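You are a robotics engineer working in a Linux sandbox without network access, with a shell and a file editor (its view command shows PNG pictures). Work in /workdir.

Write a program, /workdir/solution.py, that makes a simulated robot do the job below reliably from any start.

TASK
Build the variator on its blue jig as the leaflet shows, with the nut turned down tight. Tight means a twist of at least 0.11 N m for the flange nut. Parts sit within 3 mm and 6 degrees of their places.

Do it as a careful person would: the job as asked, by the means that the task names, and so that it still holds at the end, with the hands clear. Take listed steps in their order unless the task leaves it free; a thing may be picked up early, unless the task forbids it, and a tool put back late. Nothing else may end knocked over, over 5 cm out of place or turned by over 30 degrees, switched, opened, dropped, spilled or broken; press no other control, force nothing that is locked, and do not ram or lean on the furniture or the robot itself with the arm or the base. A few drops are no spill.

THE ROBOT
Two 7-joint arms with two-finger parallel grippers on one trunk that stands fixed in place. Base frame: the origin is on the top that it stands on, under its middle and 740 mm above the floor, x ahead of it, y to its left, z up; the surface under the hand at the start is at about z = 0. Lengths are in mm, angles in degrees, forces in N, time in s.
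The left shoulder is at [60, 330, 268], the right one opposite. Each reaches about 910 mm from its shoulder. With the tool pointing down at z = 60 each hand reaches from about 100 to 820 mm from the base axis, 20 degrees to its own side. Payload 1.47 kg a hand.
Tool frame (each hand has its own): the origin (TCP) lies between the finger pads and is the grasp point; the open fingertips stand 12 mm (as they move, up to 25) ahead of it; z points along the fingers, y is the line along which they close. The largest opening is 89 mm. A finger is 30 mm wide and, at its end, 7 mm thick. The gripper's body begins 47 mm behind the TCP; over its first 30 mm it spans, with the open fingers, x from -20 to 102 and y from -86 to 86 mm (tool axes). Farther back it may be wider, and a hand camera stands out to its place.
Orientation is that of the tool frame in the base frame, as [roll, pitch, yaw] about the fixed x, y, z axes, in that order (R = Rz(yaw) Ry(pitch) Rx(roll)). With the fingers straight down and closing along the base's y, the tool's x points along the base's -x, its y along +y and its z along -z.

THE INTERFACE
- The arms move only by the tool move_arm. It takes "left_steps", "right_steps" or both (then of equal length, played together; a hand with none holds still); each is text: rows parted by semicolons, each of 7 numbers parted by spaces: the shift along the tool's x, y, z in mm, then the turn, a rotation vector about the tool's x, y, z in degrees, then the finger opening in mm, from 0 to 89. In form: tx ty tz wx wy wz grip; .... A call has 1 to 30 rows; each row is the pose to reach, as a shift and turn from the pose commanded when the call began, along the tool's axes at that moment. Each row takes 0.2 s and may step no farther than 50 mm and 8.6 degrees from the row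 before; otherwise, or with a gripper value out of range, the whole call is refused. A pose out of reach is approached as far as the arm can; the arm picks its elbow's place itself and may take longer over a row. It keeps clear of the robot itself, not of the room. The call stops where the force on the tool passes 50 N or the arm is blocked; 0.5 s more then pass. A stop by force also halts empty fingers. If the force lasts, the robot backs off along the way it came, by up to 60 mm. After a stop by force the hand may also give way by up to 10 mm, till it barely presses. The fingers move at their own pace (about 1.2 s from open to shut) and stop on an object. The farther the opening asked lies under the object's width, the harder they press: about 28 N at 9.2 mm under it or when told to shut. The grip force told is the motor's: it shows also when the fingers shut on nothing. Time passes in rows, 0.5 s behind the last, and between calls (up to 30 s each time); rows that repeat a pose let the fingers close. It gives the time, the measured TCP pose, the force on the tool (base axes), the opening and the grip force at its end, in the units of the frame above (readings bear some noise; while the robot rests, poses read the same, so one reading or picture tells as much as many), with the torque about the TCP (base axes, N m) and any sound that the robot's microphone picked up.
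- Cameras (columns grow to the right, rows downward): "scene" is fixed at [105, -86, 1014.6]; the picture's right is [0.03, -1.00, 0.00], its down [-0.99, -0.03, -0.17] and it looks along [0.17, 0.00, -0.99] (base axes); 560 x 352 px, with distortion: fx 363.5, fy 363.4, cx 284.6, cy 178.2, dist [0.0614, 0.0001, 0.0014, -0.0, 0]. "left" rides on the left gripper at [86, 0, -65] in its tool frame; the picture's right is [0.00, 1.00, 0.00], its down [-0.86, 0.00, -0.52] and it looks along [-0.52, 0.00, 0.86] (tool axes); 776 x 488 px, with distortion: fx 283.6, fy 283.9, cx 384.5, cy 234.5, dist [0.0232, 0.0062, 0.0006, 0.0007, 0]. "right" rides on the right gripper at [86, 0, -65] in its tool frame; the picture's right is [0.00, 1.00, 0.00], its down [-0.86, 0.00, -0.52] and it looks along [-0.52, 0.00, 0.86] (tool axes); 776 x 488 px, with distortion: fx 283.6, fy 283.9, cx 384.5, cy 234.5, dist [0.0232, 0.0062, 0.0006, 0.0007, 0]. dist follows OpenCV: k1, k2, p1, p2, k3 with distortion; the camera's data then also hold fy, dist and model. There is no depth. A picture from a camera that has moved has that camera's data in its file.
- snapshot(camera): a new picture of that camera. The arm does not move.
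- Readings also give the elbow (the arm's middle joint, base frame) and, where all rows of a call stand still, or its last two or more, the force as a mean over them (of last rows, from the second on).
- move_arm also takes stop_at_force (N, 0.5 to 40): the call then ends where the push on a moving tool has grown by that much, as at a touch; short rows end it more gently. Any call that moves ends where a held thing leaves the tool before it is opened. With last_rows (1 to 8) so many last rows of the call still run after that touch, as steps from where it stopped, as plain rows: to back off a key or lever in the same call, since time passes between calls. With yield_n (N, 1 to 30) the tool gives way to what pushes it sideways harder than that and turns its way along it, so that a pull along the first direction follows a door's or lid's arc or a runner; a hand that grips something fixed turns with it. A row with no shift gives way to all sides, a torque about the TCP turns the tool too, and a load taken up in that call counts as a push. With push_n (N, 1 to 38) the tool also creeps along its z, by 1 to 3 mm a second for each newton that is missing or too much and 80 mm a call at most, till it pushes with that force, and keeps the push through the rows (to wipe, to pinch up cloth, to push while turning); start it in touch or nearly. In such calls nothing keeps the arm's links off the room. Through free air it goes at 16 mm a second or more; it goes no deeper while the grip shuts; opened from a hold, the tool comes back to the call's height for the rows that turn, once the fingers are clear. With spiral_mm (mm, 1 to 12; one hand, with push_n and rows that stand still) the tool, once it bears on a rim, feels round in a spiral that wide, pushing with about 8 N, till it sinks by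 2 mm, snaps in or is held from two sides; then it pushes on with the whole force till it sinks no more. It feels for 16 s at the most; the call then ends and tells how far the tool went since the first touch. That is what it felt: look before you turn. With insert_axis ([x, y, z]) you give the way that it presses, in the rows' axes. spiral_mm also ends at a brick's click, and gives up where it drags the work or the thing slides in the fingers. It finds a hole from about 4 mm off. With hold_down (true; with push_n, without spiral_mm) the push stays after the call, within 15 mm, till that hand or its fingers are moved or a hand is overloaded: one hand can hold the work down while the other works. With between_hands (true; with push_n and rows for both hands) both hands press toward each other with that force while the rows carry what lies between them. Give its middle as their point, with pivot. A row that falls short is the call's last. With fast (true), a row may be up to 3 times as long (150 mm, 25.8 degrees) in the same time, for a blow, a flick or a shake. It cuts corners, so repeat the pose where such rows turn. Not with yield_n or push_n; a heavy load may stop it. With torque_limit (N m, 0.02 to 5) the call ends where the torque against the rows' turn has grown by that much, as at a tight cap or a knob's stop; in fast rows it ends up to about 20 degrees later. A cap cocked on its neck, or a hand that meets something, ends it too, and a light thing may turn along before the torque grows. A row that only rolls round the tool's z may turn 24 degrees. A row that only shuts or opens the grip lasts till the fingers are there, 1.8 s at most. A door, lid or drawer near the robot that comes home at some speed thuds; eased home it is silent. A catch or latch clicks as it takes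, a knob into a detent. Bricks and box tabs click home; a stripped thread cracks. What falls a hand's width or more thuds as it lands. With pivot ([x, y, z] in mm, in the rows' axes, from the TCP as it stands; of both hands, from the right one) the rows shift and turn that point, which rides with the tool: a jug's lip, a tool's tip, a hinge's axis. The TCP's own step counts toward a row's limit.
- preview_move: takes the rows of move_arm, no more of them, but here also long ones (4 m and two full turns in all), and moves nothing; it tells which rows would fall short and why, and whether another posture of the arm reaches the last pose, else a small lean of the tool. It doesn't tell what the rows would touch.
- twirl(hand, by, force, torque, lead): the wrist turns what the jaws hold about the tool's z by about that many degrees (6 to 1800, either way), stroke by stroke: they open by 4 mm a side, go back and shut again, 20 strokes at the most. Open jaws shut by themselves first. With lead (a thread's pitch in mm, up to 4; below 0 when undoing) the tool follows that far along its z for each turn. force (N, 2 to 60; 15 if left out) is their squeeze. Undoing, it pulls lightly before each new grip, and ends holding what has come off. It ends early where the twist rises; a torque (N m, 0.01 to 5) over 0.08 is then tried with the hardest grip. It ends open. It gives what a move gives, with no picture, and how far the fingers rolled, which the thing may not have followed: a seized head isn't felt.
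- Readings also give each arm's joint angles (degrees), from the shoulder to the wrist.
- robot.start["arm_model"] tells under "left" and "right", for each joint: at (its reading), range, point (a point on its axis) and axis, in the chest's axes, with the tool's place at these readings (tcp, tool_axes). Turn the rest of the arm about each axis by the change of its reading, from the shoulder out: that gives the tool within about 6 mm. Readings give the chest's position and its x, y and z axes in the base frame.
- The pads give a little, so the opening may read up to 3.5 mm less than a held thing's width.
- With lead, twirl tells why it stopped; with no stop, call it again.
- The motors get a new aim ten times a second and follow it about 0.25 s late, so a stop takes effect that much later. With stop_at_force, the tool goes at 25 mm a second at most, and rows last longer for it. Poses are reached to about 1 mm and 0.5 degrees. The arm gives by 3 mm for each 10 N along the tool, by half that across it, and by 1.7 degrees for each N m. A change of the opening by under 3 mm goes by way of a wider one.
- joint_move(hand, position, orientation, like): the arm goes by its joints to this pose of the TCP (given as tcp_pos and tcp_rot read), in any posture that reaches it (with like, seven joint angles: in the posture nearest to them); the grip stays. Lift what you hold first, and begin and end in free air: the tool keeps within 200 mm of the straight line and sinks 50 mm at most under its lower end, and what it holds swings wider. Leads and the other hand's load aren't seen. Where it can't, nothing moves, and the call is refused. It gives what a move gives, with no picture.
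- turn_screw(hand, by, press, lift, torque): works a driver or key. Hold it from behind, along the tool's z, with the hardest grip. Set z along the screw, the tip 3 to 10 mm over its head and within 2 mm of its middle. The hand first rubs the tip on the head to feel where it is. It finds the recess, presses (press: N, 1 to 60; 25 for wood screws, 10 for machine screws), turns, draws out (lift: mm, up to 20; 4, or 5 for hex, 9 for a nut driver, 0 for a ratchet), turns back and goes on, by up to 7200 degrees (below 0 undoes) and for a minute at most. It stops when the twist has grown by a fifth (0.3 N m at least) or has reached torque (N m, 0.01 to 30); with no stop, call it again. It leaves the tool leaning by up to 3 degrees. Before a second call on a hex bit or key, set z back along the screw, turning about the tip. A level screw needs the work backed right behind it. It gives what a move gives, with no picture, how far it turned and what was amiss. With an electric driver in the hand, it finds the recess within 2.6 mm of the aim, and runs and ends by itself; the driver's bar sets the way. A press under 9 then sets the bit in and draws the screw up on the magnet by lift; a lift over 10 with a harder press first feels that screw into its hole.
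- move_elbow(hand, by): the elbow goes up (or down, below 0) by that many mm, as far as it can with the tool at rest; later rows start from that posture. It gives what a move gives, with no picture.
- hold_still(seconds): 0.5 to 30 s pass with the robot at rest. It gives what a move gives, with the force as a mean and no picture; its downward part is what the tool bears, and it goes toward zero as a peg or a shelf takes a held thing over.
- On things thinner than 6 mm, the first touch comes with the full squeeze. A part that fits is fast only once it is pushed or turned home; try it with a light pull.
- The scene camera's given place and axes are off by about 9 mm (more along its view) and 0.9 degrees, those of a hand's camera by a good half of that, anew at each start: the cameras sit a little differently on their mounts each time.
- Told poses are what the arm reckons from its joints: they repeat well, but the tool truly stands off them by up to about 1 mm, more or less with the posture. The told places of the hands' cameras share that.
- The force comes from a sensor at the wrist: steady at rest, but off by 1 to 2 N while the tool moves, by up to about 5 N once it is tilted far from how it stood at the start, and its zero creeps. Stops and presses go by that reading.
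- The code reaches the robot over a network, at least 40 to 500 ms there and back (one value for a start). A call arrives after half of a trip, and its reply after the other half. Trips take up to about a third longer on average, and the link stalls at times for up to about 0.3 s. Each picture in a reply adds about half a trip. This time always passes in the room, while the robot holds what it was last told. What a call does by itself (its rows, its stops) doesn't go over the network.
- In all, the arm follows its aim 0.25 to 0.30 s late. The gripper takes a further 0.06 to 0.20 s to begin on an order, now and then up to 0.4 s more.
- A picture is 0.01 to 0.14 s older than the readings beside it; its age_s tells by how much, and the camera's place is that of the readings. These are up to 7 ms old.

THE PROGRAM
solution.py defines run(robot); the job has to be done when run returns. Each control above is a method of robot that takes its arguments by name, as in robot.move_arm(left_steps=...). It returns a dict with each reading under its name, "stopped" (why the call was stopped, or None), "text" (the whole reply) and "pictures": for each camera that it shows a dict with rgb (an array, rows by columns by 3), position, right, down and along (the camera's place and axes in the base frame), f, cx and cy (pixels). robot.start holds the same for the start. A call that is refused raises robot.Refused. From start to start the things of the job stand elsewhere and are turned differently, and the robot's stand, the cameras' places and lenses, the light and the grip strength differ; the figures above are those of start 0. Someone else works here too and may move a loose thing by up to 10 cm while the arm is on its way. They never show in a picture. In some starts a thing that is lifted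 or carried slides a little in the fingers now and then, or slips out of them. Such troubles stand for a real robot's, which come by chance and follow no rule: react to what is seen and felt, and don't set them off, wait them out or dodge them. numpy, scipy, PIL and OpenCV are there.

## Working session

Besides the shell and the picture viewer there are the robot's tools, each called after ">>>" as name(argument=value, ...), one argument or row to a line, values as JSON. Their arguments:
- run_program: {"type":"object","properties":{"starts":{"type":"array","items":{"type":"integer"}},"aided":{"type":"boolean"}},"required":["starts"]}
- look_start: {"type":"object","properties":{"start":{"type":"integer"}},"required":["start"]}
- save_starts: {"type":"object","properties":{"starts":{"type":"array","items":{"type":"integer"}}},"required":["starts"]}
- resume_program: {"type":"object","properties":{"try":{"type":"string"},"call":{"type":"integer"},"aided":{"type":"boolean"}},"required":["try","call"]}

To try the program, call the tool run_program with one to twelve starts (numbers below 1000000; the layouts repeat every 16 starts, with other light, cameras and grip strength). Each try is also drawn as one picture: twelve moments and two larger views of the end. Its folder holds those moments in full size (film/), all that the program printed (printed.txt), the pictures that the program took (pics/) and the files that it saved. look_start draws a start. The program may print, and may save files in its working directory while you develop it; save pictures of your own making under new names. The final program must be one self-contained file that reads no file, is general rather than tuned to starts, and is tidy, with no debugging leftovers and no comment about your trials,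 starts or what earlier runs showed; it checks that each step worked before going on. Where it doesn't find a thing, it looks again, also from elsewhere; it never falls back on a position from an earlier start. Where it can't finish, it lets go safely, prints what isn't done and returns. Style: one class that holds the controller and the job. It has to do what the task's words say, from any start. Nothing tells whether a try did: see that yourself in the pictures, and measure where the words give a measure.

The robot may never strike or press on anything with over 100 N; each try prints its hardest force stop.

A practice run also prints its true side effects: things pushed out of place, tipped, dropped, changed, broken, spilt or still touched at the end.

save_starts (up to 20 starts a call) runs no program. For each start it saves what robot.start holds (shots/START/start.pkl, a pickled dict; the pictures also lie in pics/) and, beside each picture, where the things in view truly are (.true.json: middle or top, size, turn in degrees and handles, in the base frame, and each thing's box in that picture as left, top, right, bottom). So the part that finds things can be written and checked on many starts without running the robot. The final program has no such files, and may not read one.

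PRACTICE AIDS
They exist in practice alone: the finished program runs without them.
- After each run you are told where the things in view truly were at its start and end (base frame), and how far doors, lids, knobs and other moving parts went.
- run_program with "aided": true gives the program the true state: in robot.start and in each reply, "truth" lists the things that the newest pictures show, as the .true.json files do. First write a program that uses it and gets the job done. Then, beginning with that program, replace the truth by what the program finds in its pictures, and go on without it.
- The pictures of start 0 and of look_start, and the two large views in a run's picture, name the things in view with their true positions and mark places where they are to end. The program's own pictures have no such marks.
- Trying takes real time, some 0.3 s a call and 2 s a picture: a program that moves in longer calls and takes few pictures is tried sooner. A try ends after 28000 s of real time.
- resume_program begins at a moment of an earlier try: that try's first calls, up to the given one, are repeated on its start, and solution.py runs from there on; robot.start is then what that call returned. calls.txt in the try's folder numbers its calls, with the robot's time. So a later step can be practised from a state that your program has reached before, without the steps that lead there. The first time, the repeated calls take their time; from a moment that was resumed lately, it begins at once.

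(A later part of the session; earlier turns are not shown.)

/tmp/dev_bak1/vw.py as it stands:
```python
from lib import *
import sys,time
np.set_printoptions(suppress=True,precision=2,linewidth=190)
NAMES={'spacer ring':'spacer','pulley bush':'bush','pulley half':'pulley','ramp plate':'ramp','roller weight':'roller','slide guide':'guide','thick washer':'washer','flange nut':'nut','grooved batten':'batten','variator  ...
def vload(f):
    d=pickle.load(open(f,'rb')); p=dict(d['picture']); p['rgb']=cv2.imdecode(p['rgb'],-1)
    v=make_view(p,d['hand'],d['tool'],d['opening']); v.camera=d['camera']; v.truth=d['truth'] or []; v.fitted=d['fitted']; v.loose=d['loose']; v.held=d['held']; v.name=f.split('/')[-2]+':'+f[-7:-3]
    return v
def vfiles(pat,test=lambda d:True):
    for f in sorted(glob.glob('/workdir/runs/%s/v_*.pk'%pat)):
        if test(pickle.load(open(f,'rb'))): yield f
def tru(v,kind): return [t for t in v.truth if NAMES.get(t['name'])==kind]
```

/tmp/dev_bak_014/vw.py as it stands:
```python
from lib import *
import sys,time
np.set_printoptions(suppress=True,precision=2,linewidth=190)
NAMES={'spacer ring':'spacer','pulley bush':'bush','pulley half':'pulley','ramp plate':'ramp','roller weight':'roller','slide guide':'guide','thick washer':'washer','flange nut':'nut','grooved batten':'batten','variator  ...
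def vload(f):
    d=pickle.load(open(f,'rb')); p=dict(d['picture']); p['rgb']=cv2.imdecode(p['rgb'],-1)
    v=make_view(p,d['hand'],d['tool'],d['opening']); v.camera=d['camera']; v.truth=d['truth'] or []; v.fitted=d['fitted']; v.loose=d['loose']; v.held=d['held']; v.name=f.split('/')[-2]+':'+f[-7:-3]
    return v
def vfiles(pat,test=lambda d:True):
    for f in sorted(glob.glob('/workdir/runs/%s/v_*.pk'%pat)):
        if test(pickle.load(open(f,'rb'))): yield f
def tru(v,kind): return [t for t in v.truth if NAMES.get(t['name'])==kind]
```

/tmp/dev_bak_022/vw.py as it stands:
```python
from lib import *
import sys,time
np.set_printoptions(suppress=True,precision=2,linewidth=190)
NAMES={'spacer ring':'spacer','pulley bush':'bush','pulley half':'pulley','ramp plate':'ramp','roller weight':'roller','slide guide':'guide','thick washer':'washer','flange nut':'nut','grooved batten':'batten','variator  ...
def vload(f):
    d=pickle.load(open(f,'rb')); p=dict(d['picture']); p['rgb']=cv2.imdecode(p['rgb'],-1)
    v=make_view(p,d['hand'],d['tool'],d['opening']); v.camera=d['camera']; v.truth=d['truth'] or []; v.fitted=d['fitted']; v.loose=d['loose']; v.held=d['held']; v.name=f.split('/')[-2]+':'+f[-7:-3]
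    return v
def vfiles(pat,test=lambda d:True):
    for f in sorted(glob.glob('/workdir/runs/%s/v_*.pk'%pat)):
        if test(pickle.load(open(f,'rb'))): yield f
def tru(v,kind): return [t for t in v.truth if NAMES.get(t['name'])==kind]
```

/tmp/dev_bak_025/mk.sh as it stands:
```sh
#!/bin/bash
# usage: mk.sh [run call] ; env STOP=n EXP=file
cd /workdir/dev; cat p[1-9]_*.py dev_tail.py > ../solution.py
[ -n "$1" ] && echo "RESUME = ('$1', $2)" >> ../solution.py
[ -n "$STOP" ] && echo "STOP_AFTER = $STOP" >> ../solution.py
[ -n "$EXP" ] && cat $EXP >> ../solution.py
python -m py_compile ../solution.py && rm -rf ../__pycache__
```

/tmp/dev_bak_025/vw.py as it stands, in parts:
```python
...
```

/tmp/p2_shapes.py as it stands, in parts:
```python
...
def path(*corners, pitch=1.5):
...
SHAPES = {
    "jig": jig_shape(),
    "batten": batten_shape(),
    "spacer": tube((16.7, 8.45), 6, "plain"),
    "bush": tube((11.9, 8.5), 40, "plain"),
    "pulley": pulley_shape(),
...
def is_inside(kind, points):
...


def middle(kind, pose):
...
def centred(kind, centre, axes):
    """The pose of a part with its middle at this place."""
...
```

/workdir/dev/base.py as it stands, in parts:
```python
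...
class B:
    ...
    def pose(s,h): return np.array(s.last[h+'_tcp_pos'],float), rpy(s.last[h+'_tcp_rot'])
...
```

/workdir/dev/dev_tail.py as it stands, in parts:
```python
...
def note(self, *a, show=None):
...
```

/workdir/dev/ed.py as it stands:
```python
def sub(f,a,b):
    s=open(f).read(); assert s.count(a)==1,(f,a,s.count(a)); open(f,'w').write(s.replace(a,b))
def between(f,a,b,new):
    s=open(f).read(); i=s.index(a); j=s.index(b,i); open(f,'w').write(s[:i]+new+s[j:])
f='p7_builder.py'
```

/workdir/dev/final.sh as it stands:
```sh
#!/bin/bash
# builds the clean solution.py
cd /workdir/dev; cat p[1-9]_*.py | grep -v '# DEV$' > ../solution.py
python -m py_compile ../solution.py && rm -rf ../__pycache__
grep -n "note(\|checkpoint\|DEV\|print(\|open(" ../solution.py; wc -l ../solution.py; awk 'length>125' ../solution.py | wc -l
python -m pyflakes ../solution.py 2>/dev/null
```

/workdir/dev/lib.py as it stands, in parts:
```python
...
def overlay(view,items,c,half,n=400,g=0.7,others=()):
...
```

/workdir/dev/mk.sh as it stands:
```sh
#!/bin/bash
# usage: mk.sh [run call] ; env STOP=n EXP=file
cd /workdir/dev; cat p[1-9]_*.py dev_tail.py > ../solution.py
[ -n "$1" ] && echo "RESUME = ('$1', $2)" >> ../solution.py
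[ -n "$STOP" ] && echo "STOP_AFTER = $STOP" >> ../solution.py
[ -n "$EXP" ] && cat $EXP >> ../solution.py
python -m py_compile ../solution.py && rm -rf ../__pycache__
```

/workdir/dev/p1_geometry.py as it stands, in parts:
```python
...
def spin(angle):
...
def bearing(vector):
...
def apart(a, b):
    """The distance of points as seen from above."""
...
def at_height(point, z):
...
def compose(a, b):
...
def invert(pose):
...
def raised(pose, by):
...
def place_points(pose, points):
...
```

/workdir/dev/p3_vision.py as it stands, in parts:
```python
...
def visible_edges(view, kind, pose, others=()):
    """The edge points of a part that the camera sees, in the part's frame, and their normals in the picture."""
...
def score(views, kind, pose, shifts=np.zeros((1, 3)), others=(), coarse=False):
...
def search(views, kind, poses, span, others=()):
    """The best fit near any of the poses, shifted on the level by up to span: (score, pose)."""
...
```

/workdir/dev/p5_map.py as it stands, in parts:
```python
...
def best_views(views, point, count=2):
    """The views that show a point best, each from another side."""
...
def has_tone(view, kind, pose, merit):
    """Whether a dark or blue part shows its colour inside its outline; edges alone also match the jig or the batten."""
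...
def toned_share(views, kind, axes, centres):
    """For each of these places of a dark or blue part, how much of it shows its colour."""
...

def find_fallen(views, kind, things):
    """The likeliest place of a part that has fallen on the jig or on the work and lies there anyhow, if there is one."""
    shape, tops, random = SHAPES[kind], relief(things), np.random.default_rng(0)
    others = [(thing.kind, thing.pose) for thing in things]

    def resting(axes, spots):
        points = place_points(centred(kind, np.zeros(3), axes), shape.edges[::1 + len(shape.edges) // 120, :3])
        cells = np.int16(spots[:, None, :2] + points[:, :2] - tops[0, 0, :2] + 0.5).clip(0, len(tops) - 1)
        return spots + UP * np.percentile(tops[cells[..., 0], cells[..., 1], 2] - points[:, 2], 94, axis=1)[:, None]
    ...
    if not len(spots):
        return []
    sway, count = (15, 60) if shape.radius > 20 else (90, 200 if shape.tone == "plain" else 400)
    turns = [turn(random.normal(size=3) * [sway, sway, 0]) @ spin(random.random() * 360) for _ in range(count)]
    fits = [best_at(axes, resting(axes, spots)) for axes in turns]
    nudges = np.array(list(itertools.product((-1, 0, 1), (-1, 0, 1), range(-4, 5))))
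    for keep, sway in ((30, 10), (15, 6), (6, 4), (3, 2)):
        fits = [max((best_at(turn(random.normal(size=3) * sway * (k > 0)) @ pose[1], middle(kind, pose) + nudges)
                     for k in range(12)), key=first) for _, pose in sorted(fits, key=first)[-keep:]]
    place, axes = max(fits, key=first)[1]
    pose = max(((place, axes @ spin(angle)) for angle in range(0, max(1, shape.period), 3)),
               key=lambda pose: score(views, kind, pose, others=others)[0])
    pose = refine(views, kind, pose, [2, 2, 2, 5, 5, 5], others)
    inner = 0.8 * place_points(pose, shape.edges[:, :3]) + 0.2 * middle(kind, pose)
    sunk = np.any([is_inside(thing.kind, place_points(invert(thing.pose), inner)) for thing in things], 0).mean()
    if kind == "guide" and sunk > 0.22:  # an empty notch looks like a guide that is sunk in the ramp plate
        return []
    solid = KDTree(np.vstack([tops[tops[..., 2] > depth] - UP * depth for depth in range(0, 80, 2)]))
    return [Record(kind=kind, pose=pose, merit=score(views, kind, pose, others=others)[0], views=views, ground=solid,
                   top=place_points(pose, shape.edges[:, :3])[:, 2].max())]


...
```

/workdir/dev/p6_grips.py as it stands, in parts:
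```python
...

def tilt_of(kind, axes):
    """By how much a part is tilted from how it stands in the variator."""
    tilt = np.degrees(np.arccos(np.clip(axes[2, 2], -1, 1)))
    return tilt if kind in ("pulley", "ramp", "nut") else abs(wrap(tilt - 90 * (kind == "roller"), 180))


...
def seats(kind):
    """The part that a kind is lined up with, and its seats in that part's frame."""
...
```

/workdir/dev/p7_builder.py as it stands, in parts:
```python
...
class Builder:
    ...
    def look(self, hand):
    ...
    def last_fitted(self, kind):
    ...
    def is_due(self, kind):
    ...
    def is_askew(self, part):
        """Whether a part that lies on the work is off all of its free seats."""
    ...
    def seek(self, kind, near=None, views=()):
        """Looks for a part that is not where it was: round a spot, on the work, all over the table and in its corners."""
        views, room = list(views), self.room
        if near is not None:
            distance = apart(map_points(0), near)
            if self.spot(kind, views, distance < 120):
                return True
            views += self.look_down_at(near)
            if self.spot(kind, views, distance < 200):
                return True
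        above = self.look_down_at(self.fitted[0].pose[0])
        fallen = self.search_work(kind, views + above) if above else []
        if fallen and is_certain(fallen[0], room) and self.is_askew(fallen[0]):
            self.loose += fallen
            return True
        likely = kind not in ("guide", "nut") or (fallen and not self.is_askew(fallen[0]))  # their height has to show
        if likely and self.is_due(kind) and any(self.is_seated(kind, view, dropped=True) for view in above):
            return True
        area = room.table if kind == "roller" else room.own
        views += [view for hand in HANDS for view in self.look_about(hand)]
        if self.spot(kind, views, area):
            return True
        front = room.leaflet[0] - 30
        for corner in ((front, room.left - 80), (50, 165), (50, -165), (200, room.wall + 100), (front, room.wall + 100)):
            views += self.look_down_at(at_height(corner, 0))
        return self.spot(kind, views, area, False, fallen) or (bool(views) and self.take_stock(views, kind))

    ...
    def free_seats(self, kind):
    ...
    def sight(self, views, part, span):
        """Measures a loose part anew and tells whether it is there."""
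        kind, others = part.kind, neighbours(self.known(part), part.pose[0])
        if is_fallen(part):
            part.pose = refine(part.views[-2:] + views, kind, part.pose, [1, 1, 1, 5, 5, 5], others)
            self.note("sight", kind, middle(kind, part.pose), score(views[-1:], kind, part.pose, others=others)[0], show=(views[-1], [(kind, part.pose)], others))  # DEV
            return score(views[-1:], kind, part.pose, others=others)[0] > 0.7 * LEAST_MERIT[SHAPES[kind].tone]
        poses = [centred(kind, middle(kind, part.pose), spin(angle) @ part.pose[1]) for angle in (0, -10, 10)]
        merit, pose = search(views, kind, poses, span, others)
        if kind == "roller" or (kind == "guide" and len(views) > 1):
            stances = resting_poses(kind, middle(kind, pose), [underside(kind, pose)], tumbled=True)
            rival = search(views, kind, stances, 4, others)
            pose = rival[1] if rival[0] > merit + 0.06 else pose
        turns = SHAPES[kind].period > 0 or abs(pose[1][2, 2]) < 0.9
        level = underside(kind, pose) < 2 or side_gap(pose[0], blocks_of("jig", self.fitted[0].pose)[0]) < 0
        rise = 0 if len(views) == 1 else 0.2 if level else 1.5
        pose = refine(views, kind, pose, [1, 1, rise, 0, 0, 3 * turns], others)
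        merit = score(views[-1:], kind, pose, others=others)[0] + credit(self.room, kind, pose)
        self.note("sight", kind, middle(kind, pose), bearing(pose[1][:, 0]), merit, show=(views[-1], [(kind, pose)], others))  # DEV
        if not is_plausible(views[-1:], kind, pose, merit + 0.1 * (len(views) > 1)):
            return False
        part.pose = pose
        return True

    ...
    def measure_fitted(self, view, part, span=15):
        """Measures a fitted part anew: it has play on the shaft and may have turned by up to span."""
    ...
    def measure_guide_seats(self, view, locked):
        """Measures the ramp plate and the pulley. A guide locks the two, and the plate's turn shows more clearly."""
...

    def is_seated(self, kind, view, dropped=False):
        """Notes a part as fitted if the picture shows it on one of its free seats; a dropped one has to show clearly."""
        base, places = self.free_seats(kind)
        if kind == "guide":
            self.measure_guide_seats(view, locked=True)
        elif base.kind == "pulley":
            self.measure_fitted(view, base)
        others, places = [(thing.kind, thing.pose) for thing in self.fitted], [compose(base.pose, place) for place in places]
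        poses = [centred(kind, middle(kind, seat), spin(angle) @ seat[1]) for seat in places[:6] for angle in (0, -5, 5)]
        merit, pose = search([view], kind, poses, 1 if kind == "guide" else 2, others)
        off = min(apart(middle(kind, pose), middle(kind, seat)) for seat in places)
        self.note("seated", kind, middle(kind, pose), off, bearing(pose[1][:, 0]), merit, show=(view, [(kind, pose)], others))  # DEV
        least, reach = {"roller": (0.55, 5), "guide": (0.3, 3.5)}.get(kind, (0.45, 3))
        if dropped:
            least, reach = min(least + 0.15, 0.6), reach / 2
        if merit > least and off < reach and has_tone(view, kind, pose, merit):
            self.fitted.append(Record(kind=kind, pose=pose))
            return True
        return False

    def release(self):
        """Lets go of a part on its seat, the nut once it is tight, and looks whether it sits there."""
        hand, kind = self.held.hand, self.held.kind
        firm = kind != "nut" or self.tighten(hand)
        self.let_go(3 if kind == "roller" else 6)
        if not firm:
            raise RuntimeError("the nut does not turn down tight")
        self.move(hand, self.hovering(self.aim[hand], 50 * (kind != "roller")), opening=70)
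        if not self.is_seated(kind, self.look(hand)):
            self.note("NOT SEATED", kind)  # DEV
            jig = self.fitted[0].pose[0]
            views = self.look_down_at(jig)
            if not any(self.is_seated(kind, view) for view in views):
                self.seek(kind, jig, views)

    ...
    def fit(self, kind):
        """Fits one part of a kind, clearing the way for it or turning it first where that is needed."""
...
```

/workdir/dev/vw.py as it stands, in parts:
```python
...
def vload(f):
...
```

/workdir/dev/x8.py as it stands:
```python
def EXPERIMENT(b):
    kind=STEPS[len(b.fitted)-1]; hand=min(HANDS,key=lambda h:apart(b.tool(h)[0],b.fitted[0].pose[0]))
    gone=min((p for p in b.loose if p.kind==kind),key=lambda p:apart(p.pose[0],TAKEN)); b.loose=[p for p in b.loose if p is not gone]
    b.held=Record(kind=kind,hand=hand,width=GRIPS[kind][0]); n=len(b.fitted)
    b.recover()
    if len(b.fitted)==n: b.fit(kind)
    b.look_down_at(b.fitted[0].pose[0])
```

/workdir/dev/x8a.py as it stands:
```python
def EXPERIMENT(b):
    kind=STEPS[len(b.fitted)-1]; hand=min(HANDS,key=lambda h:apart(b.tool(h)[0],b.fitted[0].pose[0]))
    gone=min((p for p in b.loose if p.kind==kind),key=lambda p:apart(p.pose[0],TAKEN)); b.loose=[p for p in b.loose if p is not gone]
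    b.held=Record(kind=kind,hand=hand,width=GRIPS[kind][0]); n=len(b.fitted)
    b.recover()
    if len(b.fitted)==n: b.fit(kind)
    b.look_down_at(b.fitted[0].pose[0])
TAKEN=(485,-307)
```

```bash
cd /workdir/dev; nproc; python - <<'E'
from ed import *
between('p5_map.py','    inner = 0.8 * place_points(pose, shape.edges','    solid = KDTree(np.vstack([tops','''    if is_sunk(kind, pose, others):
        return []
''')
sub('p5_map.py','''                     for k in range(12)), key=first) for _, pose in sorted(fits, key=first)[-keep:]]
''','''                     for k in range(12)), key=first) for _, pose in sorted(fits, key=first)[-keep:]]
        fits = [fit for fit in fits if not is_sunk(kind, fit[1], others)] or fits
''')
sub('p5_map.py','''def find_fallen(views, kind, things):''','''def is_sunk(kind, pose, others):
    """Whether a part would be well inside other things: so it seems where a collar or a notch is taken for it."""
    radius, height = SHAPES[kind].radius, SHAPES[kind].height
    grid = np.mgrid[-radius:radius:16j, -radius:radius:16j, 0.5:height - 0.5:6j].reshape(3, -1).T
    body = place_points(pose, grid[is_inside(kind, grid)])
    return np.any([is_inside(other, place_points(invert(place), body)) for other, place in others], 0).mean() > 0.22


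def find_fallen(views, kind, things):''')
between(f,'    def is_seated(self, kind, view, dropped=False):','    def release(self):','''    def is_seated(self, kind, views):
        """Notes a part as fitted if it shows on a free seat. Several views also tell it from what lies under the seat."""
        if kind == "guide":
            self.measure_guide_seats(views[0], locked=True)
        elif seats(kind)[0] == "pulley":
            self.measure_fitted(views[0], self.last_fitted("pulley"))
        base, places = self.free_seats(kind)
        others, places = [(thing.kind, thing.pose) for thing in self.fitted], [compose(base.pose, place) for place in places]
        places = [seat for seat in places if toned_share(views, kind, seat[1], middle(kind, seat)[None])[0] > 0.3]
        if not places:
            self.note("no seat shows", kind)  # DEV
            return False
        poses = [centred(kind, middle(kind, seat), spin(angle) @ seat[1]) for seat in places[:6] for angle in (0, -5, 5)]
        (merit, pose), *lower = [search(views, kind, [raised(pose, -depth) for pose in poses], 2 - (kind == "guide"), others)
                                 for depth in (0, 5, 9)[:2 * len(views) - 1]]
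        off = min(apart(middle(kind, pose), middle(kind, seat)) for seat in places)
        self.note("seated", kind, middle(kind, pose), off, bearing(pose[1][:, 0]), np.array([x[0] for x in lower]), merit, show=(views[0], [(kind, pose)], others))  # DEV
        least, reach = {"roller": (0.4 if lower else 0.55, 5), "guide": (0.3, 3.5)}.get(kind, (0.45, 3))
        if merit > max([least] + [fit[0] for fit in lower]) and off < reach and has_tone(views[0], kind, pose, merit):
            self.fitted.append(Record(kind=kind, pose=pose))
            return True
        return False

''')
sub(f,'''        if not self.is_seated(kind, self.look(hand)):''','''        if not self.is_seated(kind, [self.look(hand)]):''')
sub(f,'''            if not any(self.is_seated(kind, view) for view in views):''','''            if not any(self.is_seated(kind, [view]) for view in views):''')
sub(f,'''        likely = kind not in ("guide", "nut") or (fallen and not self.is_askew(fallen[0]))  # their height has to show
        if likely and self.is_due(kind) and any(self.is_seated(kind, view, dropped=True) for view in above):
''','''        if len(above) > 1 and self.is_due(kind) and self.is_seated(kind, above):
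''')
sub(f,'merit + 0.1 * (len(views) > 1)','merit + 0.05 * len(views)')
E
cat > t61.py <<'E'
from vw import *
import re,copy
cases=[]
for run in sorted(glob.glob('/workdir/runs/042_*')+glob.glob('/workdir/runs/045_*')+glob.glob('/workdir/runs/037_*')):
    seen=set(); last=''
    for line in open(run+'/log.txt'):
        w=line.split()
        if w[2]=='DROP': last=line.strip().split('[')[-1]
        if (w[2]=='FALLEN' or (w[2]=='seated' and '037' in run and last)) and (w[3],last) not in seen:
            seen.add((w[3],last)); cases.append((run,int(w[0]),w[3],last))
        if w[2]=='checkpoint': last=''
for run,n,kind,last in cases[int(sys.argv[1])::int(sys.argv[2])]:
    fs=[f for f in sorted(glob.glob(run+'/v_*.pk')) if n-9<=int(f[-7:-3])<=n][-2:]
    if len(fs)<2: continue
    V=[vload(f) for f in fs]; F=V[-1].fitted
    if min(apart(v.camera[0],F[0].pose[0]) for v in V)>30: continue
    out=[]
    for k,things in ((kind,F),(F[-1].kind,F[:-1])):
        if k=='jig': continue
        b=Builder.__new__(Builder); b.fitted=copy.deepcopy(things); b.held=None; log=[]
        b.note=lambda *a,**kw: log.append(a)
        r=b.is_seated(k,V); a=log[-1]
        out.append('%-7s %-5s '%(k,r)+('off %.1f lower %s merit %.2f'%(a[3],a[5],a[6]) if a[0]=='seated' else 'none'))
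    print(run[-12:],n,last[:22].ljust(22),'| ',' || TRUE: '.join(out),flush=True)
E
(timeout 280 python t61.py 0 2 > o0.txt & timeout 280 python t61.py 1 2 > o1.txt; wait); sort -k8,8 o0.txt o1.txt | cut -c1-190
```

```text
2
/037_start82 168 'r=40 z=20 tilt 90']   |  bush    True  off 0.7 lower [0.5  0.48] merit 0.56 || TRUE: spacer  True  off 0.2 lower [0.46 0.52] merit 0.52
/037_start92 165 'r=155 z=12 tilt 90']  |  bush    True  off 0.1 lower [0.59 0.52] merit 0.63 || TRUE: spacer  True  off 0.2 lower [0.51 0.51] merit 0.52
042_start117 115 'r=1 z=42 tilt 0']     |  bush    True  off 1.0 lower [0.66 0.52] merit 0.79 || TRUE: spacer  False off 1.0 lower [0.5  0.52] merit 0.51
042_start116 479 'r=41 z=56 tilt 28']   |  guide   False off 1.0 lower [0.48 0.63] merit 0.29 || TRUE: ramp    True  off 0.3 lower [0.63 0.43] merit 0.74
042_start116 578 'r=33 z=56 tilt 25']   |  guide   False off 1.0 lower [0.3 0.2] merit 0.30 || TRUE: guide   False off 0.5 lower [0.49 0.45] merit 0.46
042_start117 547 'r=15 z=74 tilt 0']    |  guide   False off 0.5 lower [0.43 0.53] merit 0.12 || TRUE: guide   False off 0.9 lower [0.53 0.52] merit 0.52
042_start118 479 'r=202 z=6 tilt 90']   |  guide   False off 0.8 lower [0.6  0.75] merit 0.37 || TRUE: ramp    True  off 0.3 lower [0.64 0.47] merit 0.78
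042_start120 455 'r=104 z=9 tilt 180']  |  guide   False off 1.4 lower [0.54 0.74] merit 0.42 || TRUE: ramp    True  off 0.3 lower [0.69 0.5 ] merit 0.76
042_start121 331 'r=38 z=53 tilt 53']   |  guide   False off 0.9 lower [0.57 0.76] merit 0.31 || TRUE: ramp    True  off 0.2 lower [0.59 0.48] merit 0.72
042_start121 503 'r=300 z=6 tilt 90']   |  guide   False off 1.3 lower [0.45 0.59] merit 0.17 || TRUE: guide   True  off 0.4 lower [0.51 0.44] merit 0.58
042_start118 689 'r=33 z=55 tilt 14']   |  nut     False off 1.9 lower [0.39 0.37] merit 0.34 || TRUE: washer  True  off 2.1 lower [0.67 0.  ] merit 0.74
042_start119 702 'r=1 z=83 tilt 0']     |  nut     True  off 1.2 lower [0.39 0.39] merit 0.52 || TRUE: washer  True  off 0.5 lower [0.53 0.  ] merit 0.57
042_start120 669 'r=0 z=83 tilt 0']     |  nut     False off 3.2 lower [0.45 0.32] merit 0.50 || TRUE: washer  True  off 1.3 lower [0.4 0. ] merit 0.50
042_start121 568 'r=35 z=59 tilt 25']   |  nut     False off 2.6 lower [0.39 0.34] merit 0.34 || TRUE: washer  True  off 0.6 lower [0.67 0.  ] merit 0.78
/037_start82 200 'r=1 z=39 tilt 0']     |  pulley  True  off 0.3 lower [0.62 0.55] merit 0.78 || TRUE: bush    True  off 0.7 lower [0.57 0.53] merit 0.62
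/037_start84 153 'r=119 z=17 tilt 0']   |  pulley  True  off 0.7 lower [0.37 0.34] merit 0.46 || TRUE: bush    True  off 0.5 lower [0.71 0.6 ] merit 0.79
/037_start91 125 'r=5 z=68 tilt 18']    |  pulley  False off 2.7 lower [0.2  0.16] merit 0.25 || TRUE: bush    False off 2.3 lower [0.49 0.51] merit 0.43
/037_start92 197 'r=4 z=73 tilt 18']    |  pulley  False off 1.8 lower [0.11 0.1 ] merit 0.15 || TRUE: bush    False off 1.7 lower [0.49 0.47] merit 0.48
042_start117 147 'r=2 z=39 tilt 0']     |  pulley  True  off 2.1 lower [0.62 0.53] merit 0.74 || TRUE: bush    False off 2.1 lower [0.63 0.47] merit 0.59
/037_start90 305 'r=2 z=56 tilt 7']     |  ramp    True  off 1.6 lower [0.5  0.35] merit 0.64 || TRUE: roller  False none
042_start116 401 'r=7 z=68 tilt 28']    |  ramp    False off 1.9 lower [0.19 0.19] merit 0.19 || TRUE: roller  False none
042_start119 390 'r=20 z=75 tilt 28']   |  ramp    False off 2.1 lower [0.12 0.15] merit 0.12 || TRUE: roller  False none
/037_start84 289 'r=795 z=-731 tilt 46' |  roller  False off 2.4 lower [0.22 0.36] merit 0.19 || TRUE: roller  True  off 0.4 lower [0.68 0.59] merit 0.72
/037_start90 146 'r=25 z=37 tilt 10']   |  roller  True  off 1.5 lower [0.44 0.48] merit 0.53 || TRUE: pulley  True  off 0.6 lower [0.63 0.53] merit 0.75
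/037_start90 246 'r=32 z=41 tilt 67']   |  roller  False off 1.6 lower [0.2  0.26] merit 0.20 || TRUE: roller  True  off 0.6 lower [0.43 0.43] merit 0.59
/037_start94 202 'r=29 z=43 tilt 143']  |  roller  False off 1.6 lower [0.32 0.39] merit 0.44 || TRUE: pulley  True  off 0.7 lower [0.64 0.55] merit 0.76
/037_start82 96 'r=0 z=19 tilt 0']     |  spacer  True  off 0.8 lower [0.65 0.56] merit 0.70
/037_start90 69 'r=0 z=19 tilt 0']     |  spacer  True  off 0.3 lower [0.5  0.43] merit 0.57
/037_start91 70 'r=67 z=11 tilt 180']  |  spacer  False off 1.7 lower [0.66 0.68] merit 0.59
/037_start92 90 'r=0 z=19 tilt 0']     |  spacer  True  off 0.3 lower [0.58 0.58] merit 0.64
042_start118 92 'r=61 z=11 tilt 0']    |  spacer  False off 1.7 lower [0.66 0.61] merit 0.61
042_start116 745 'r=2 z=76 tilt 39']    |  washer  False off 2.5 lower [0.65 0.2 ] merit 0.61 || TRUE: guide   False off 1.1 lower [0.46 0.36] merit 0.46
042_start119 641 'r=1 z=67 tilt 0']     |  washer  True  off 1.3 lower [0.67 0.54] merit 0.80 || TRUE: guide   False off 1.7 lower [0.49 0.34] merit 0.44
042_start120 591 'r=36 z=53 tilt 1']    |  washer  False off 3.5 lower [0.35 0.  ] merit 0.35 || TRUE: guide   False off 1.3 lower [0.5  0.45] merit 0.45
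042_start121 538 'r=1 z=67 tilt 0']     |  washer  True  off 0.6 lower [0.68 0.  ] merit 0.79 || TRUE: guide   False off 1.2 lower [0.4  0.54] merit 0.16
042_start116 828 ]                      |  nut     False off 2.3 lower [0.44 0.32] merit 0.40 || TRUE: washer  True  off 0.3 lower [0.62 0.  ] merit 0.78
045_start108 74                        |  spacer  False off 1.4 lower [0.69 0.68] merit 0.59
/037_start82 235 'r=252 z=9 tilt 61', ' |  roller  False off 2.3 lower [0.13 0.22] merit 0.15 || TRUE: pulley  True  off 0.3 lower [0.63 0.55] merit 0.80
```

```bash
cd /workdir/dev; python - <<'E'
from ed import *
between(f,'        least, reach = {"roller": (0.4 if lower','            self.fitted.append(Record(kind=kind, pose=pose))\n            return True\n        return False\n\n    def release','''        placed, dropped, reach = SEAT_CHECKS.get(kind, (0.45, 0.68, 3))
        least = max([dropped] + [fit[0] - 0.1 * (kind == "guide") for fit in lower]) if lower else placed
        if merit > least and off < reach and has_tone(views[0], kind, pose, merit):
''')
sub('p6_grips.py','''

def tilt_of(kind, axes):''','''
# To count as seated: the edge score of a part that was put there, of one that fell there, and how far off it may be.
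SEAT_CHECKS = {"spacer": (0.45, 0.5, 3), "roller": (0.55, 0.4, 5), "guide": (0.3, 0.4, 3.5)}


def tilt_of(kind, axes):''')
E
grep -n "def is_seated" -A26 p7_builder.py | grep -v DEV; cat > t62.py <<'E'
from vw import *
C=[('042_start116',479,'guide'),('042_start116',578,'guide'),('042_start117',547,'guide'),('042_start121',331,'guide'),('042_start120',455,'guide'),('042_start120',465,'guide'),
('042_start118',92,'spacer'),('045_start108',74,'spacer'),('045_start108',88,'spacer'),('037_start91',70,'spacer'),('042_start116',745,'washer'),('042_start120',591,'washer'),('042_start120',669,'nut'),('042_start118',689,'nut'),
('042_start116',401,'ramp'),('037_start91',125,'pulley'),('037_start82',235,'roller'),('037_start92',165,'bush'),('037_start82',168,'bush'),('042_start116',828,'nut')]
for run,n,kind in C[int(sys.argv[1])::2]:
    fs=[f for f in sorted(glob.glob('/workdir/runs/%s/v_*.pk'%run)) if n-9<=int(f[-7:-3])<=n]
    V=[vload(f) for f in fs]; things=V[-1].fitted; V=best_views(V,at_height(things[0].pose[0],40),4)
    print(run,n,kind,[(middle(kind,p.pose).round(1),p.pose[1][:,2].round(2),float(round(p.merit,2))) for p in find_fallen(V,kind,things)],flush=True)
E
(timeout 400 python t62.py 0 > o0.txt & timeout 400 python t62.py 1 > o1.txt; wait); sort -k3,3 o0.txt o1.txt | sed 's/array//g'
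```

```text
741:    def is_seated(self, kind, views):
742-        """Notes a part as fitted if it shows on a free seat. Several views also tell it from what lies under the seat."""
743-        if kind == "guide":
744-            self.measure_guide_seats(views[0], locked=True)
745-        elif seats(kind)[0] == "pulley":
746-            self.measure_fitted(views[0], self.last_fitted("pulley"))
747-        base, places = self.free_seats(kind)
748-        others, places = [(thing.kind, thing.pose) for thing in self.fitted], [compose(base.pose, place) for place in places]
749-        places = [seat for seat in places if toned_share(views, kind, seat[1], middle(kind, seat)[None])[0] > 0.3]
750-        if not places:
752-            return False
753-        poses = [centred(kind, middle(kind, seat), spin(angle) @ seat[1]) for seat in places[:6] for angle in (0, -5, 5)]
754-        (merit, pose), *lower = [search(views, kind, [raised(pose, -depth) for pose in poses], 2 - (kind == "guide"), others)
755-                                 for depth in (0, 5, 9)[:2 * len(views) - 1]]
756-        off = min(apart(middle(kind, pose), middle(kind, seat)) for seat in places)
758-        placed, dropped, reach = SEAT_CHECKS.get(kind, (0.45, 0.68, 3))
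759-        least = max([dropped] + [fit[0] - 0.1 * (kind == "guide") for fit in lower]) if lower else placed
760-        if merit > least and off < reach and has_tone(views[0], kind, pose, merit):
761-            self.fitted.append(Record(kind=kind, pose=pose))
762-            return True
763-        return False
764-
765-    def release(self):
766-        """Lets go of a part on its seat, the nut once it is tight, and looks whether it sits there."""
767-        hand, kind = self.held.hand, self.held.kind
037_start82 168 bush [(([304.3, -43.7,  45.3]), ([ 0.21,  0.04, -0.98]), 0.77)]
037_start92 165 bush [(([302.1, -42.6,  46.3]), ([ 0.1 ,  0.04, -0.99]), 0.79)]
042_start116 479 guide [(([322.4, -11.1,  55.1]), ([-0.34, -0.3 , -0.89]), 0.53)]
042_start116 578 guide [(([270.7, -44.3,  55.6]), ([ 0.96,  0.01, -0.28]), 0.45)]
042_start117 547 guide [(([ 285.2, -141.7,   73. ]), ([ 0.11,  0.  , -0.99]), 0.54)]
042_start120 455 guide [(([319.4, -78.4,  49.8]), ([0.56, 0.09, 0.82]), 0.27)]
042_start120 465 guide [(([316.3, -78. ,  52.4]), ([-0.09, -0.17, -0.98]), 0.33)]
042_start121 331 guide [(([320.3, -78.5,  53.4]), ([-0.39,  0.72, -0.58]), 0.51)]
042_start116 828 nut [(([269.8, -81.2,  54.8]), ([-0.73, -0.64,  0.24]), 0.52)]
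042_start118 689 nut [(([223.1, -79. ,  55.1]), ([-0.2 ,  0.11,  0.97]), 0.68)]
042_start120 669 nut [(([300.1, -45.2,  83.2]), ([-0.02, -0.02,  1.  ]), 0.67)]
037_start91 125 pulley [(([302.8, -49.3,  67.9]), ([ 0.18, -0.24,  0.95]), 0.82)]
042_start116 401 ramp [(([306.7, -49.5,  67.8]), ([ 0.38, -0.27,  0.88]), 0.72)]
037_start82 235 roller [(([325.8, -30.9,  43.3]), ([-0.68,  0.2 ,  0.7 ]), 0.74)]
037_start91 70 spacer [(([335.3,  13. ,   9.4]), ([ 0.03,  0.01, -1.  ]), 0.56)]
042_start118 92 spacer [(([207.3, -51.5,  10.2]), ([ 0.13,  0.24, -0.96]), 0.67)]
045_start108 74 spacer [(([257.7, -37.8,  10.9]), ([-0.98, -0.  ,  0.17]), 0.5)]
045_start108 88 spacer [(([255. , -39.9,   4.3]), ([-1.  ,  0.01,  0.01]), 0.54)]
042_start116 745 washer [(([299.1, -44.3,  76.8]), ([ 0.39, -0.49, -0.78]), 0.92)]
042_start120 591 washer [(([334.2, -56.7,  53.1]), ([ 0.03,  0.13, -0.99]), 0.85)]
```

```bash
cd /workdir/dev; cat > t63.py <<'E'
from vw import *
def ov(kind,pose,others):
    radius, height = SHAPES[kind].radius, SHAPES[kind].height
    grid = np.mgrid[-radius:radius:16j, -radius:radius:16j, 0.5:height - 0.5:6j].reshape(3, -1).T
    body = place_points(pose, grid[is_inside(kind, grid)])
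    return np.any([is_inside(other, place_points(invert(place), body)) for other, place in others], 0).mean()
ims=[]
for run,n,kind in [('037_start92',165,'bush'),('037_start82',168,'bush'),('042_start116',578,'guide'),('042_start116',479,'guide'),('042_start116',745,'washer'),('042_start118',92,'spacer'),('037_start91',70,'spacer'),('042_start116',401,'ramp'),('037_start91',125,'pulley'),('042_start118',689,'nut')][int(sys.argv[1])::2]:
    fs=[f for f in sorted(glob.glob('/workdir/runs/%s/v_*.pk'%run)) if n-9<=int(f[-7:-3])<=n]
    V=[vload(f) for f in fs]; things=V[-1].fitted; V=best_views(V,at_height(things[0].pose[0],40),4); O=[(t.kind,t.pose) for t in things]
    p=find_fallen(V,kind,things)[0]; print(run,n,kind,'%.2f'%ov(kind,p.pose,O),[(len(visible_edges(v,kind,p.pose,O)[0]),len(visible_edges(v,kind,p.pose)[0])) for v in V],score(V,kind,p.pose)[0].round(2),flush=True)
    if kind=='bush': cv2.imwrite('b%s.png'%sys.argv[1],np.hstack([overlay(v,[(kind,p.pose)],middle(kind,p.pose),30,360,others=O) for v in V[:2]])[:,:,::-1])
E
(python t63.py 0 > o0.txt & python t63.py 1 > o1.txt; wait); cat o0.txt o1.txt; python -c "
import cv2,numpy as np; cv2.imwrite('a.png',np.hstack([cv2.imread('b0.png'),cv2.imread('b1.png')]))"
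```

```text
037_start92 165 bush 0.15 [(145, 170)] 0.69
042_start116 578 guide 0.15 [(38, 38), (70, 81)] 0.44
042_start116 745 washer 0.00 [(145, 155), (144, 156)] 0.88
037_start91 70 spacer 0.10 [(148, 181), (153, 191)] 0.56
037_start91 125 pulley 0.00 [(482, 482), (483, 483)] 0.82
037_start82 168 bush 0.18 [(160, 186)] 0.71
042_start116 479 guide 0.05 [(96, 99), (95, 97)] 0.52
042_start118 92 spacer 0.09 [(174, 190), (172, 180), (166, 172), (173, 181)] 0.66
042_start116 401 ramp 0.05 [(274, 277), (258, 262)] 0.72
042_start118 689 nut 0.06 [(193, 208), (163, 199)] 0.67
```

View /workdir/dev/a.png

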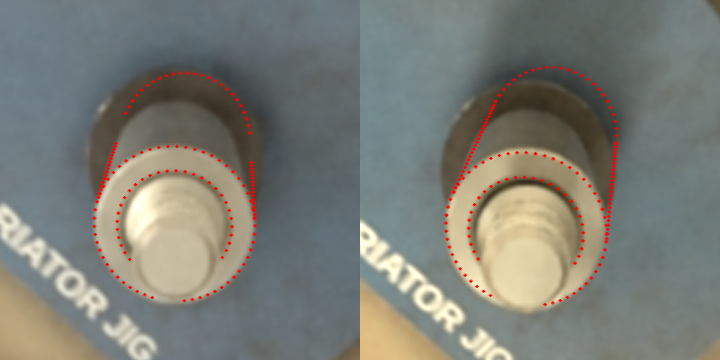

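```bash
cd /workdir/dev; timeout 400 python dry.py 1 12 2>&1 | grep -i "stop\|built\|error"; ls ../runs/042_start120/state_* | sort -t_ -k3 -n | tail -3; (cat x8.py; echo "TAKEN=(503,-221)") > x8a.py; S=$(grep "checkpoint 14" ../runs/042_start120/log.txt | cut -d' ' -f1); EXP=x8a.py ./mk.sh 042_start120 $S,656; tail -12 ../solution.py | head -3; sed -n '654,658p' ../runs/042_start120/calls.txt
```

```text
1 The variator is built and its nut is tight.
12 The variator is built and its nut is tight.
../runs/042_start120/state_556.pk
../runs/042_start120/state_636.pk
../runs/042_start120/state_939.pk
    except Exception: print(traceback.format_exc()[-700:])
    import resource
    print('fitted', len(b.fitted) - 1, 't', b.reading['t'], 'calls', b.robot.n, 'MB', resource.getrusage(0).ru_maxrss // 1024)
654 1232.4 s move_arm
655 1233.8 s move_arm
656 1234.1 s snapshot
657 1235.6 s move_arm
658 1236.6 s move_arm
```

>>> resume_program(
  try="042_start120",
  call=656,
)

```text
start 120: the program ran to its end; ended at 1471 s after 35 calls; force stops 0; side effects: none; picture: runs/046_start120/film.png
truly, at the start (base frame, mm): spacer ring middle [411.0, -20.0, 3.0], turned 15.0 degrees; pulley bush middle [428.0, -80.0, 20.0], turned 23.0 degrees; pulley half middle [106.0, 99.0, 17.0], turned 83.0 degrees; ramp plate middle [407.0, 104.0, 11.0], turned 24.0 degrees; roller weight middle [439.0, -200.0, 9.0], turned -18.0 degrees; roller weight middle [482.0, -100.0, 9.0], turned -132.0 degrees; roller weight middle [208.0, -403.0, 9.0], turned -13.0 degrees; roller weight middle [409.0, -347.0, 9.0], turned -29.0 degrees; slide guide middle [296.0, -157.0, 9.0], turned 126.0 degrees; slide guide middle [474.0, -66.0, 9.0], turned -80.0 degrees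; slide guide middle [333.0, -193.0, 9.0], turned -175.0 degrees; thick washer middle [174.0, -45.0, 2.0], turned 173.0 degrees; flange nut middle [503.0, -221.0, 7.0], turned 111.0 degrees; grooved batten middle [340.0, -280.0, 7.0], turned -90.0 degrees; variator leaflet middle [646.0, -40.0, 133.0], turned -90.0 degrees
truly, at the end (base frame, mm): spacer ring middle [300.0, -45.0, 19.0], turned 134.0 degrees; pulley bush middle [300.0, -45.0, 42.0], turned 35.0 degrees; pulley half middle [299.0, -44.0, 39.0], turned 32.0 degrees; ramp plate middle [214.0, -75.0, 27.0], turned 29.0 degrees; roller weight middle [300.0, -70.0, 37.0], turned 91.0 degrees; roller weight middle [322.0, -30.0, 37.0], turned 32.0 degrees; roller weight middle [277.0, -59.0, 37.0], turned -148.0 degrees; roller weight middle [322.0, -57.0, 37.0], turned 152.0 degrees; roller weight middle [277.0, -32.0, 37.0], turned -28.0 degrees; roller weight middle [299.0, -19.0, 37.0], turned 90.0 degrees; slide guide middle [305.0, -79.0, 49.0], turned -89.0 degrees; slide guide middle [269.0, -29.0, 49.0], turned 152.0 degrees; slide guide middle [262.0, -45.0, 49.0], turned -177.0 degrees; thick washer middle [329.0, -50.0, 44.0], turned 125.0 degrees; flange nut middle [300.0, -45.0, 75.0], turned -139.0 degrees; grooved batten middle [340.0, -280.0, 7.0], turned -90.0 degrees
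656 1232s LOST nut [299.60 -45.20 123.90] 6.80
658 1234s SEEK nut 0
664 1242s SEEK nut 2 [218.40 -110.07 11.00] [0.30 0.92 -0.24] 0.50
669 1258s FALLEN nut [299.82 -45.13 83.85] [0.02 -0.03 1.00] 0.65 [1.00]
fitted 15 t 1470.4 calls 691 MB 227
```

```bash
cd /workdir/dev; grep -v " jm \| mv \|no way" ../runs/046_start120/log.txt | cut -c1-170; ./final.sh; awk 'length>125 {print FILENAME": "FNR": "$0}' ../solution.py; sed -n 1,32p ../solution.py
```

```text
656 1232s LOST nut [299.60 -45.20 123.90] 6.80
658 1234s SEEK nut 0
664 1242s SEEK nut 2 [218.40 -110.07 11.00] [0.30 0.92 -0.24] 0.50
669 1258s FALLEN nut [299.82 -45.13 83.85] [0.02 -0.03 1.00] 0.65 [1.00]
669 1258s PLAN nut seat_goals right 2.10 [299.87 -45.37 106.35] -139.25 -0.00
672 1279s sight nut [300.34 -45.22 83.85] -18.97 0.71
675 1285s sight nut [300.27 -45.21 83.55] -19.03 0.70
679 1354s twirl [298.60 -45.40 102.30] 1050.00 None
680 1414s twirl [299.30 -44.30 98.50] 900.00 None
681 1448s twirl [299.00 -43.80 97.40] 206.00 the twist at the wrist rose to the torque asked for
682 1460s twirl [299.00 -44.00 97.10] 1.00 the twist at the wrist rose to the torque asked for
686 1463s seated nut [300.47 -44.80 75.89] 0.99 100.48 [] 0.73
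1776:            print("The variator is built and its nut is tight.")
1778:            print(f"Stopped: {error}. Not done: {', '.join(STEPS[len(self.fitted[1:]):])}.")
1786 ../solution.py
1
../solution.py: 1409:         return [Record(tool=(spot + spin(heading) @ offset, spin(heading) @ axes), base=None, spot=spot, cost=cost + rank + k)
"""Builds the variator on its jig with a two-armed robot.

Lengths are in mm, angles in degrees. A pose is a pair (position, rotation matrix).
"""
import itertools
from operator import itemgetter
from types import SimpleNamespace as Record

import cv2
import numpy as np
from scipy import ndimage
from scipy.optimize import least_squares
from scipy.spatial import KDTree
from scipy.spatial.transform import Rotation

HANDS = ("right", "left")
AHEAD, LEFT, UP = np.eye(3)
first = itemgetter(0)


# ---------------------------------------------------------------- geometry

def turn(vector):
    """The rotation matrix of a rotation vector."""
    return Rotation.from_rotvec(np.array(vector, float), degrees=True).as_matrix()


def turn_vector(matrix):
    return Rotation.from_matrix(matrix).as_rotvec(degrees=True)


def spin(angle):
```

```bash
cd /workdir/dev; python - <<'E'
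from ed import *
sub(f,'''        return [Record(tool=(spot + spin(heading) @ offset, spin(heading) @ axes), base=None, spot=spot, cost=cost + rank + k)
                for k, heading in enumerate((180, 225, 135, 270, 90)) for rank, spot in enumerate(self.spots)]
''','''        return [Record(tool=compose((spot, spin(heading)), (offset, axes)), base=None, spot=spot, cost=cost + rank + k)
                for k, heading in enumerate((180, 225, 135, 270, 90)) for rank, spot in enumerate(self.spots)]
''')
E
grep -n "def compose" -A4 p1_geometry.py; cat > t64.py <<'E'
from vw import *
import copy
cases=[]
for run in sorted(glob.glob('/workdir/runs/042_*')+glob.glob('/workdir/runs/036_*')):
    for line in open(run+'/log.txt'):
        w=line.split()
        if w[2]=='seated' and w[3] in('guide','roller') and os.path.exists(run+'/v_%04d.pk'%int(w[0])): cases.append((run,int(w[0]),w[3],w[-1]))
n_ok=0
for run,n,kind,m in cases[int(sys.argv[1])::2][:60]:
    v=vload(run+'/v_%04d.pk'%n); b=Builder.__new__(Builder); b.fitted=copy.deepcopy(v.fitted); b.held=None; log=[]
    b.note=lambda *a,**kw: log.append(a)
    if b.is_seated(kind,[v]): n_ok+=1
    else: print(run[-12:],n,kind,m,log[-1][0],log[-1][-1],flush=True)
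print('ok',n_ok,'of',len(cases[int(sys.argv[1])::2][:60]))
E
(timeout 150 python t64.py 0 > o0.txt & timeout 150 python t64.py 1 > o1.txt; wait); cat o0.txt o1.txt; ./final.sh
```

```text
69:def compose(a, b):
70-    return a[0] + a[1] @ b[0], a[1] @ b[1]
71-
72-
73-def invert(pose):
ok 60 of 60
ok 60 of 60
1776:            print("The variator is built and its nut is tight.")
1778:            print(f"Stopped: {error}. Not done: {', '.join(STEPS[len(self.fitted[1:]):])}.")
1786 ../solution.py
0
```

```bash
cp /workdir/solution.py /tmp/solution_v2.py; cp /workdir/solution.py /workdir/dev/solution_v2.py.txt; mkdir -p /tmp/dev_bak_v2; cp /workdir/dev/p[1-9]_*.py /tmp/dev_bak_v2/
```

```text
(no output)
```

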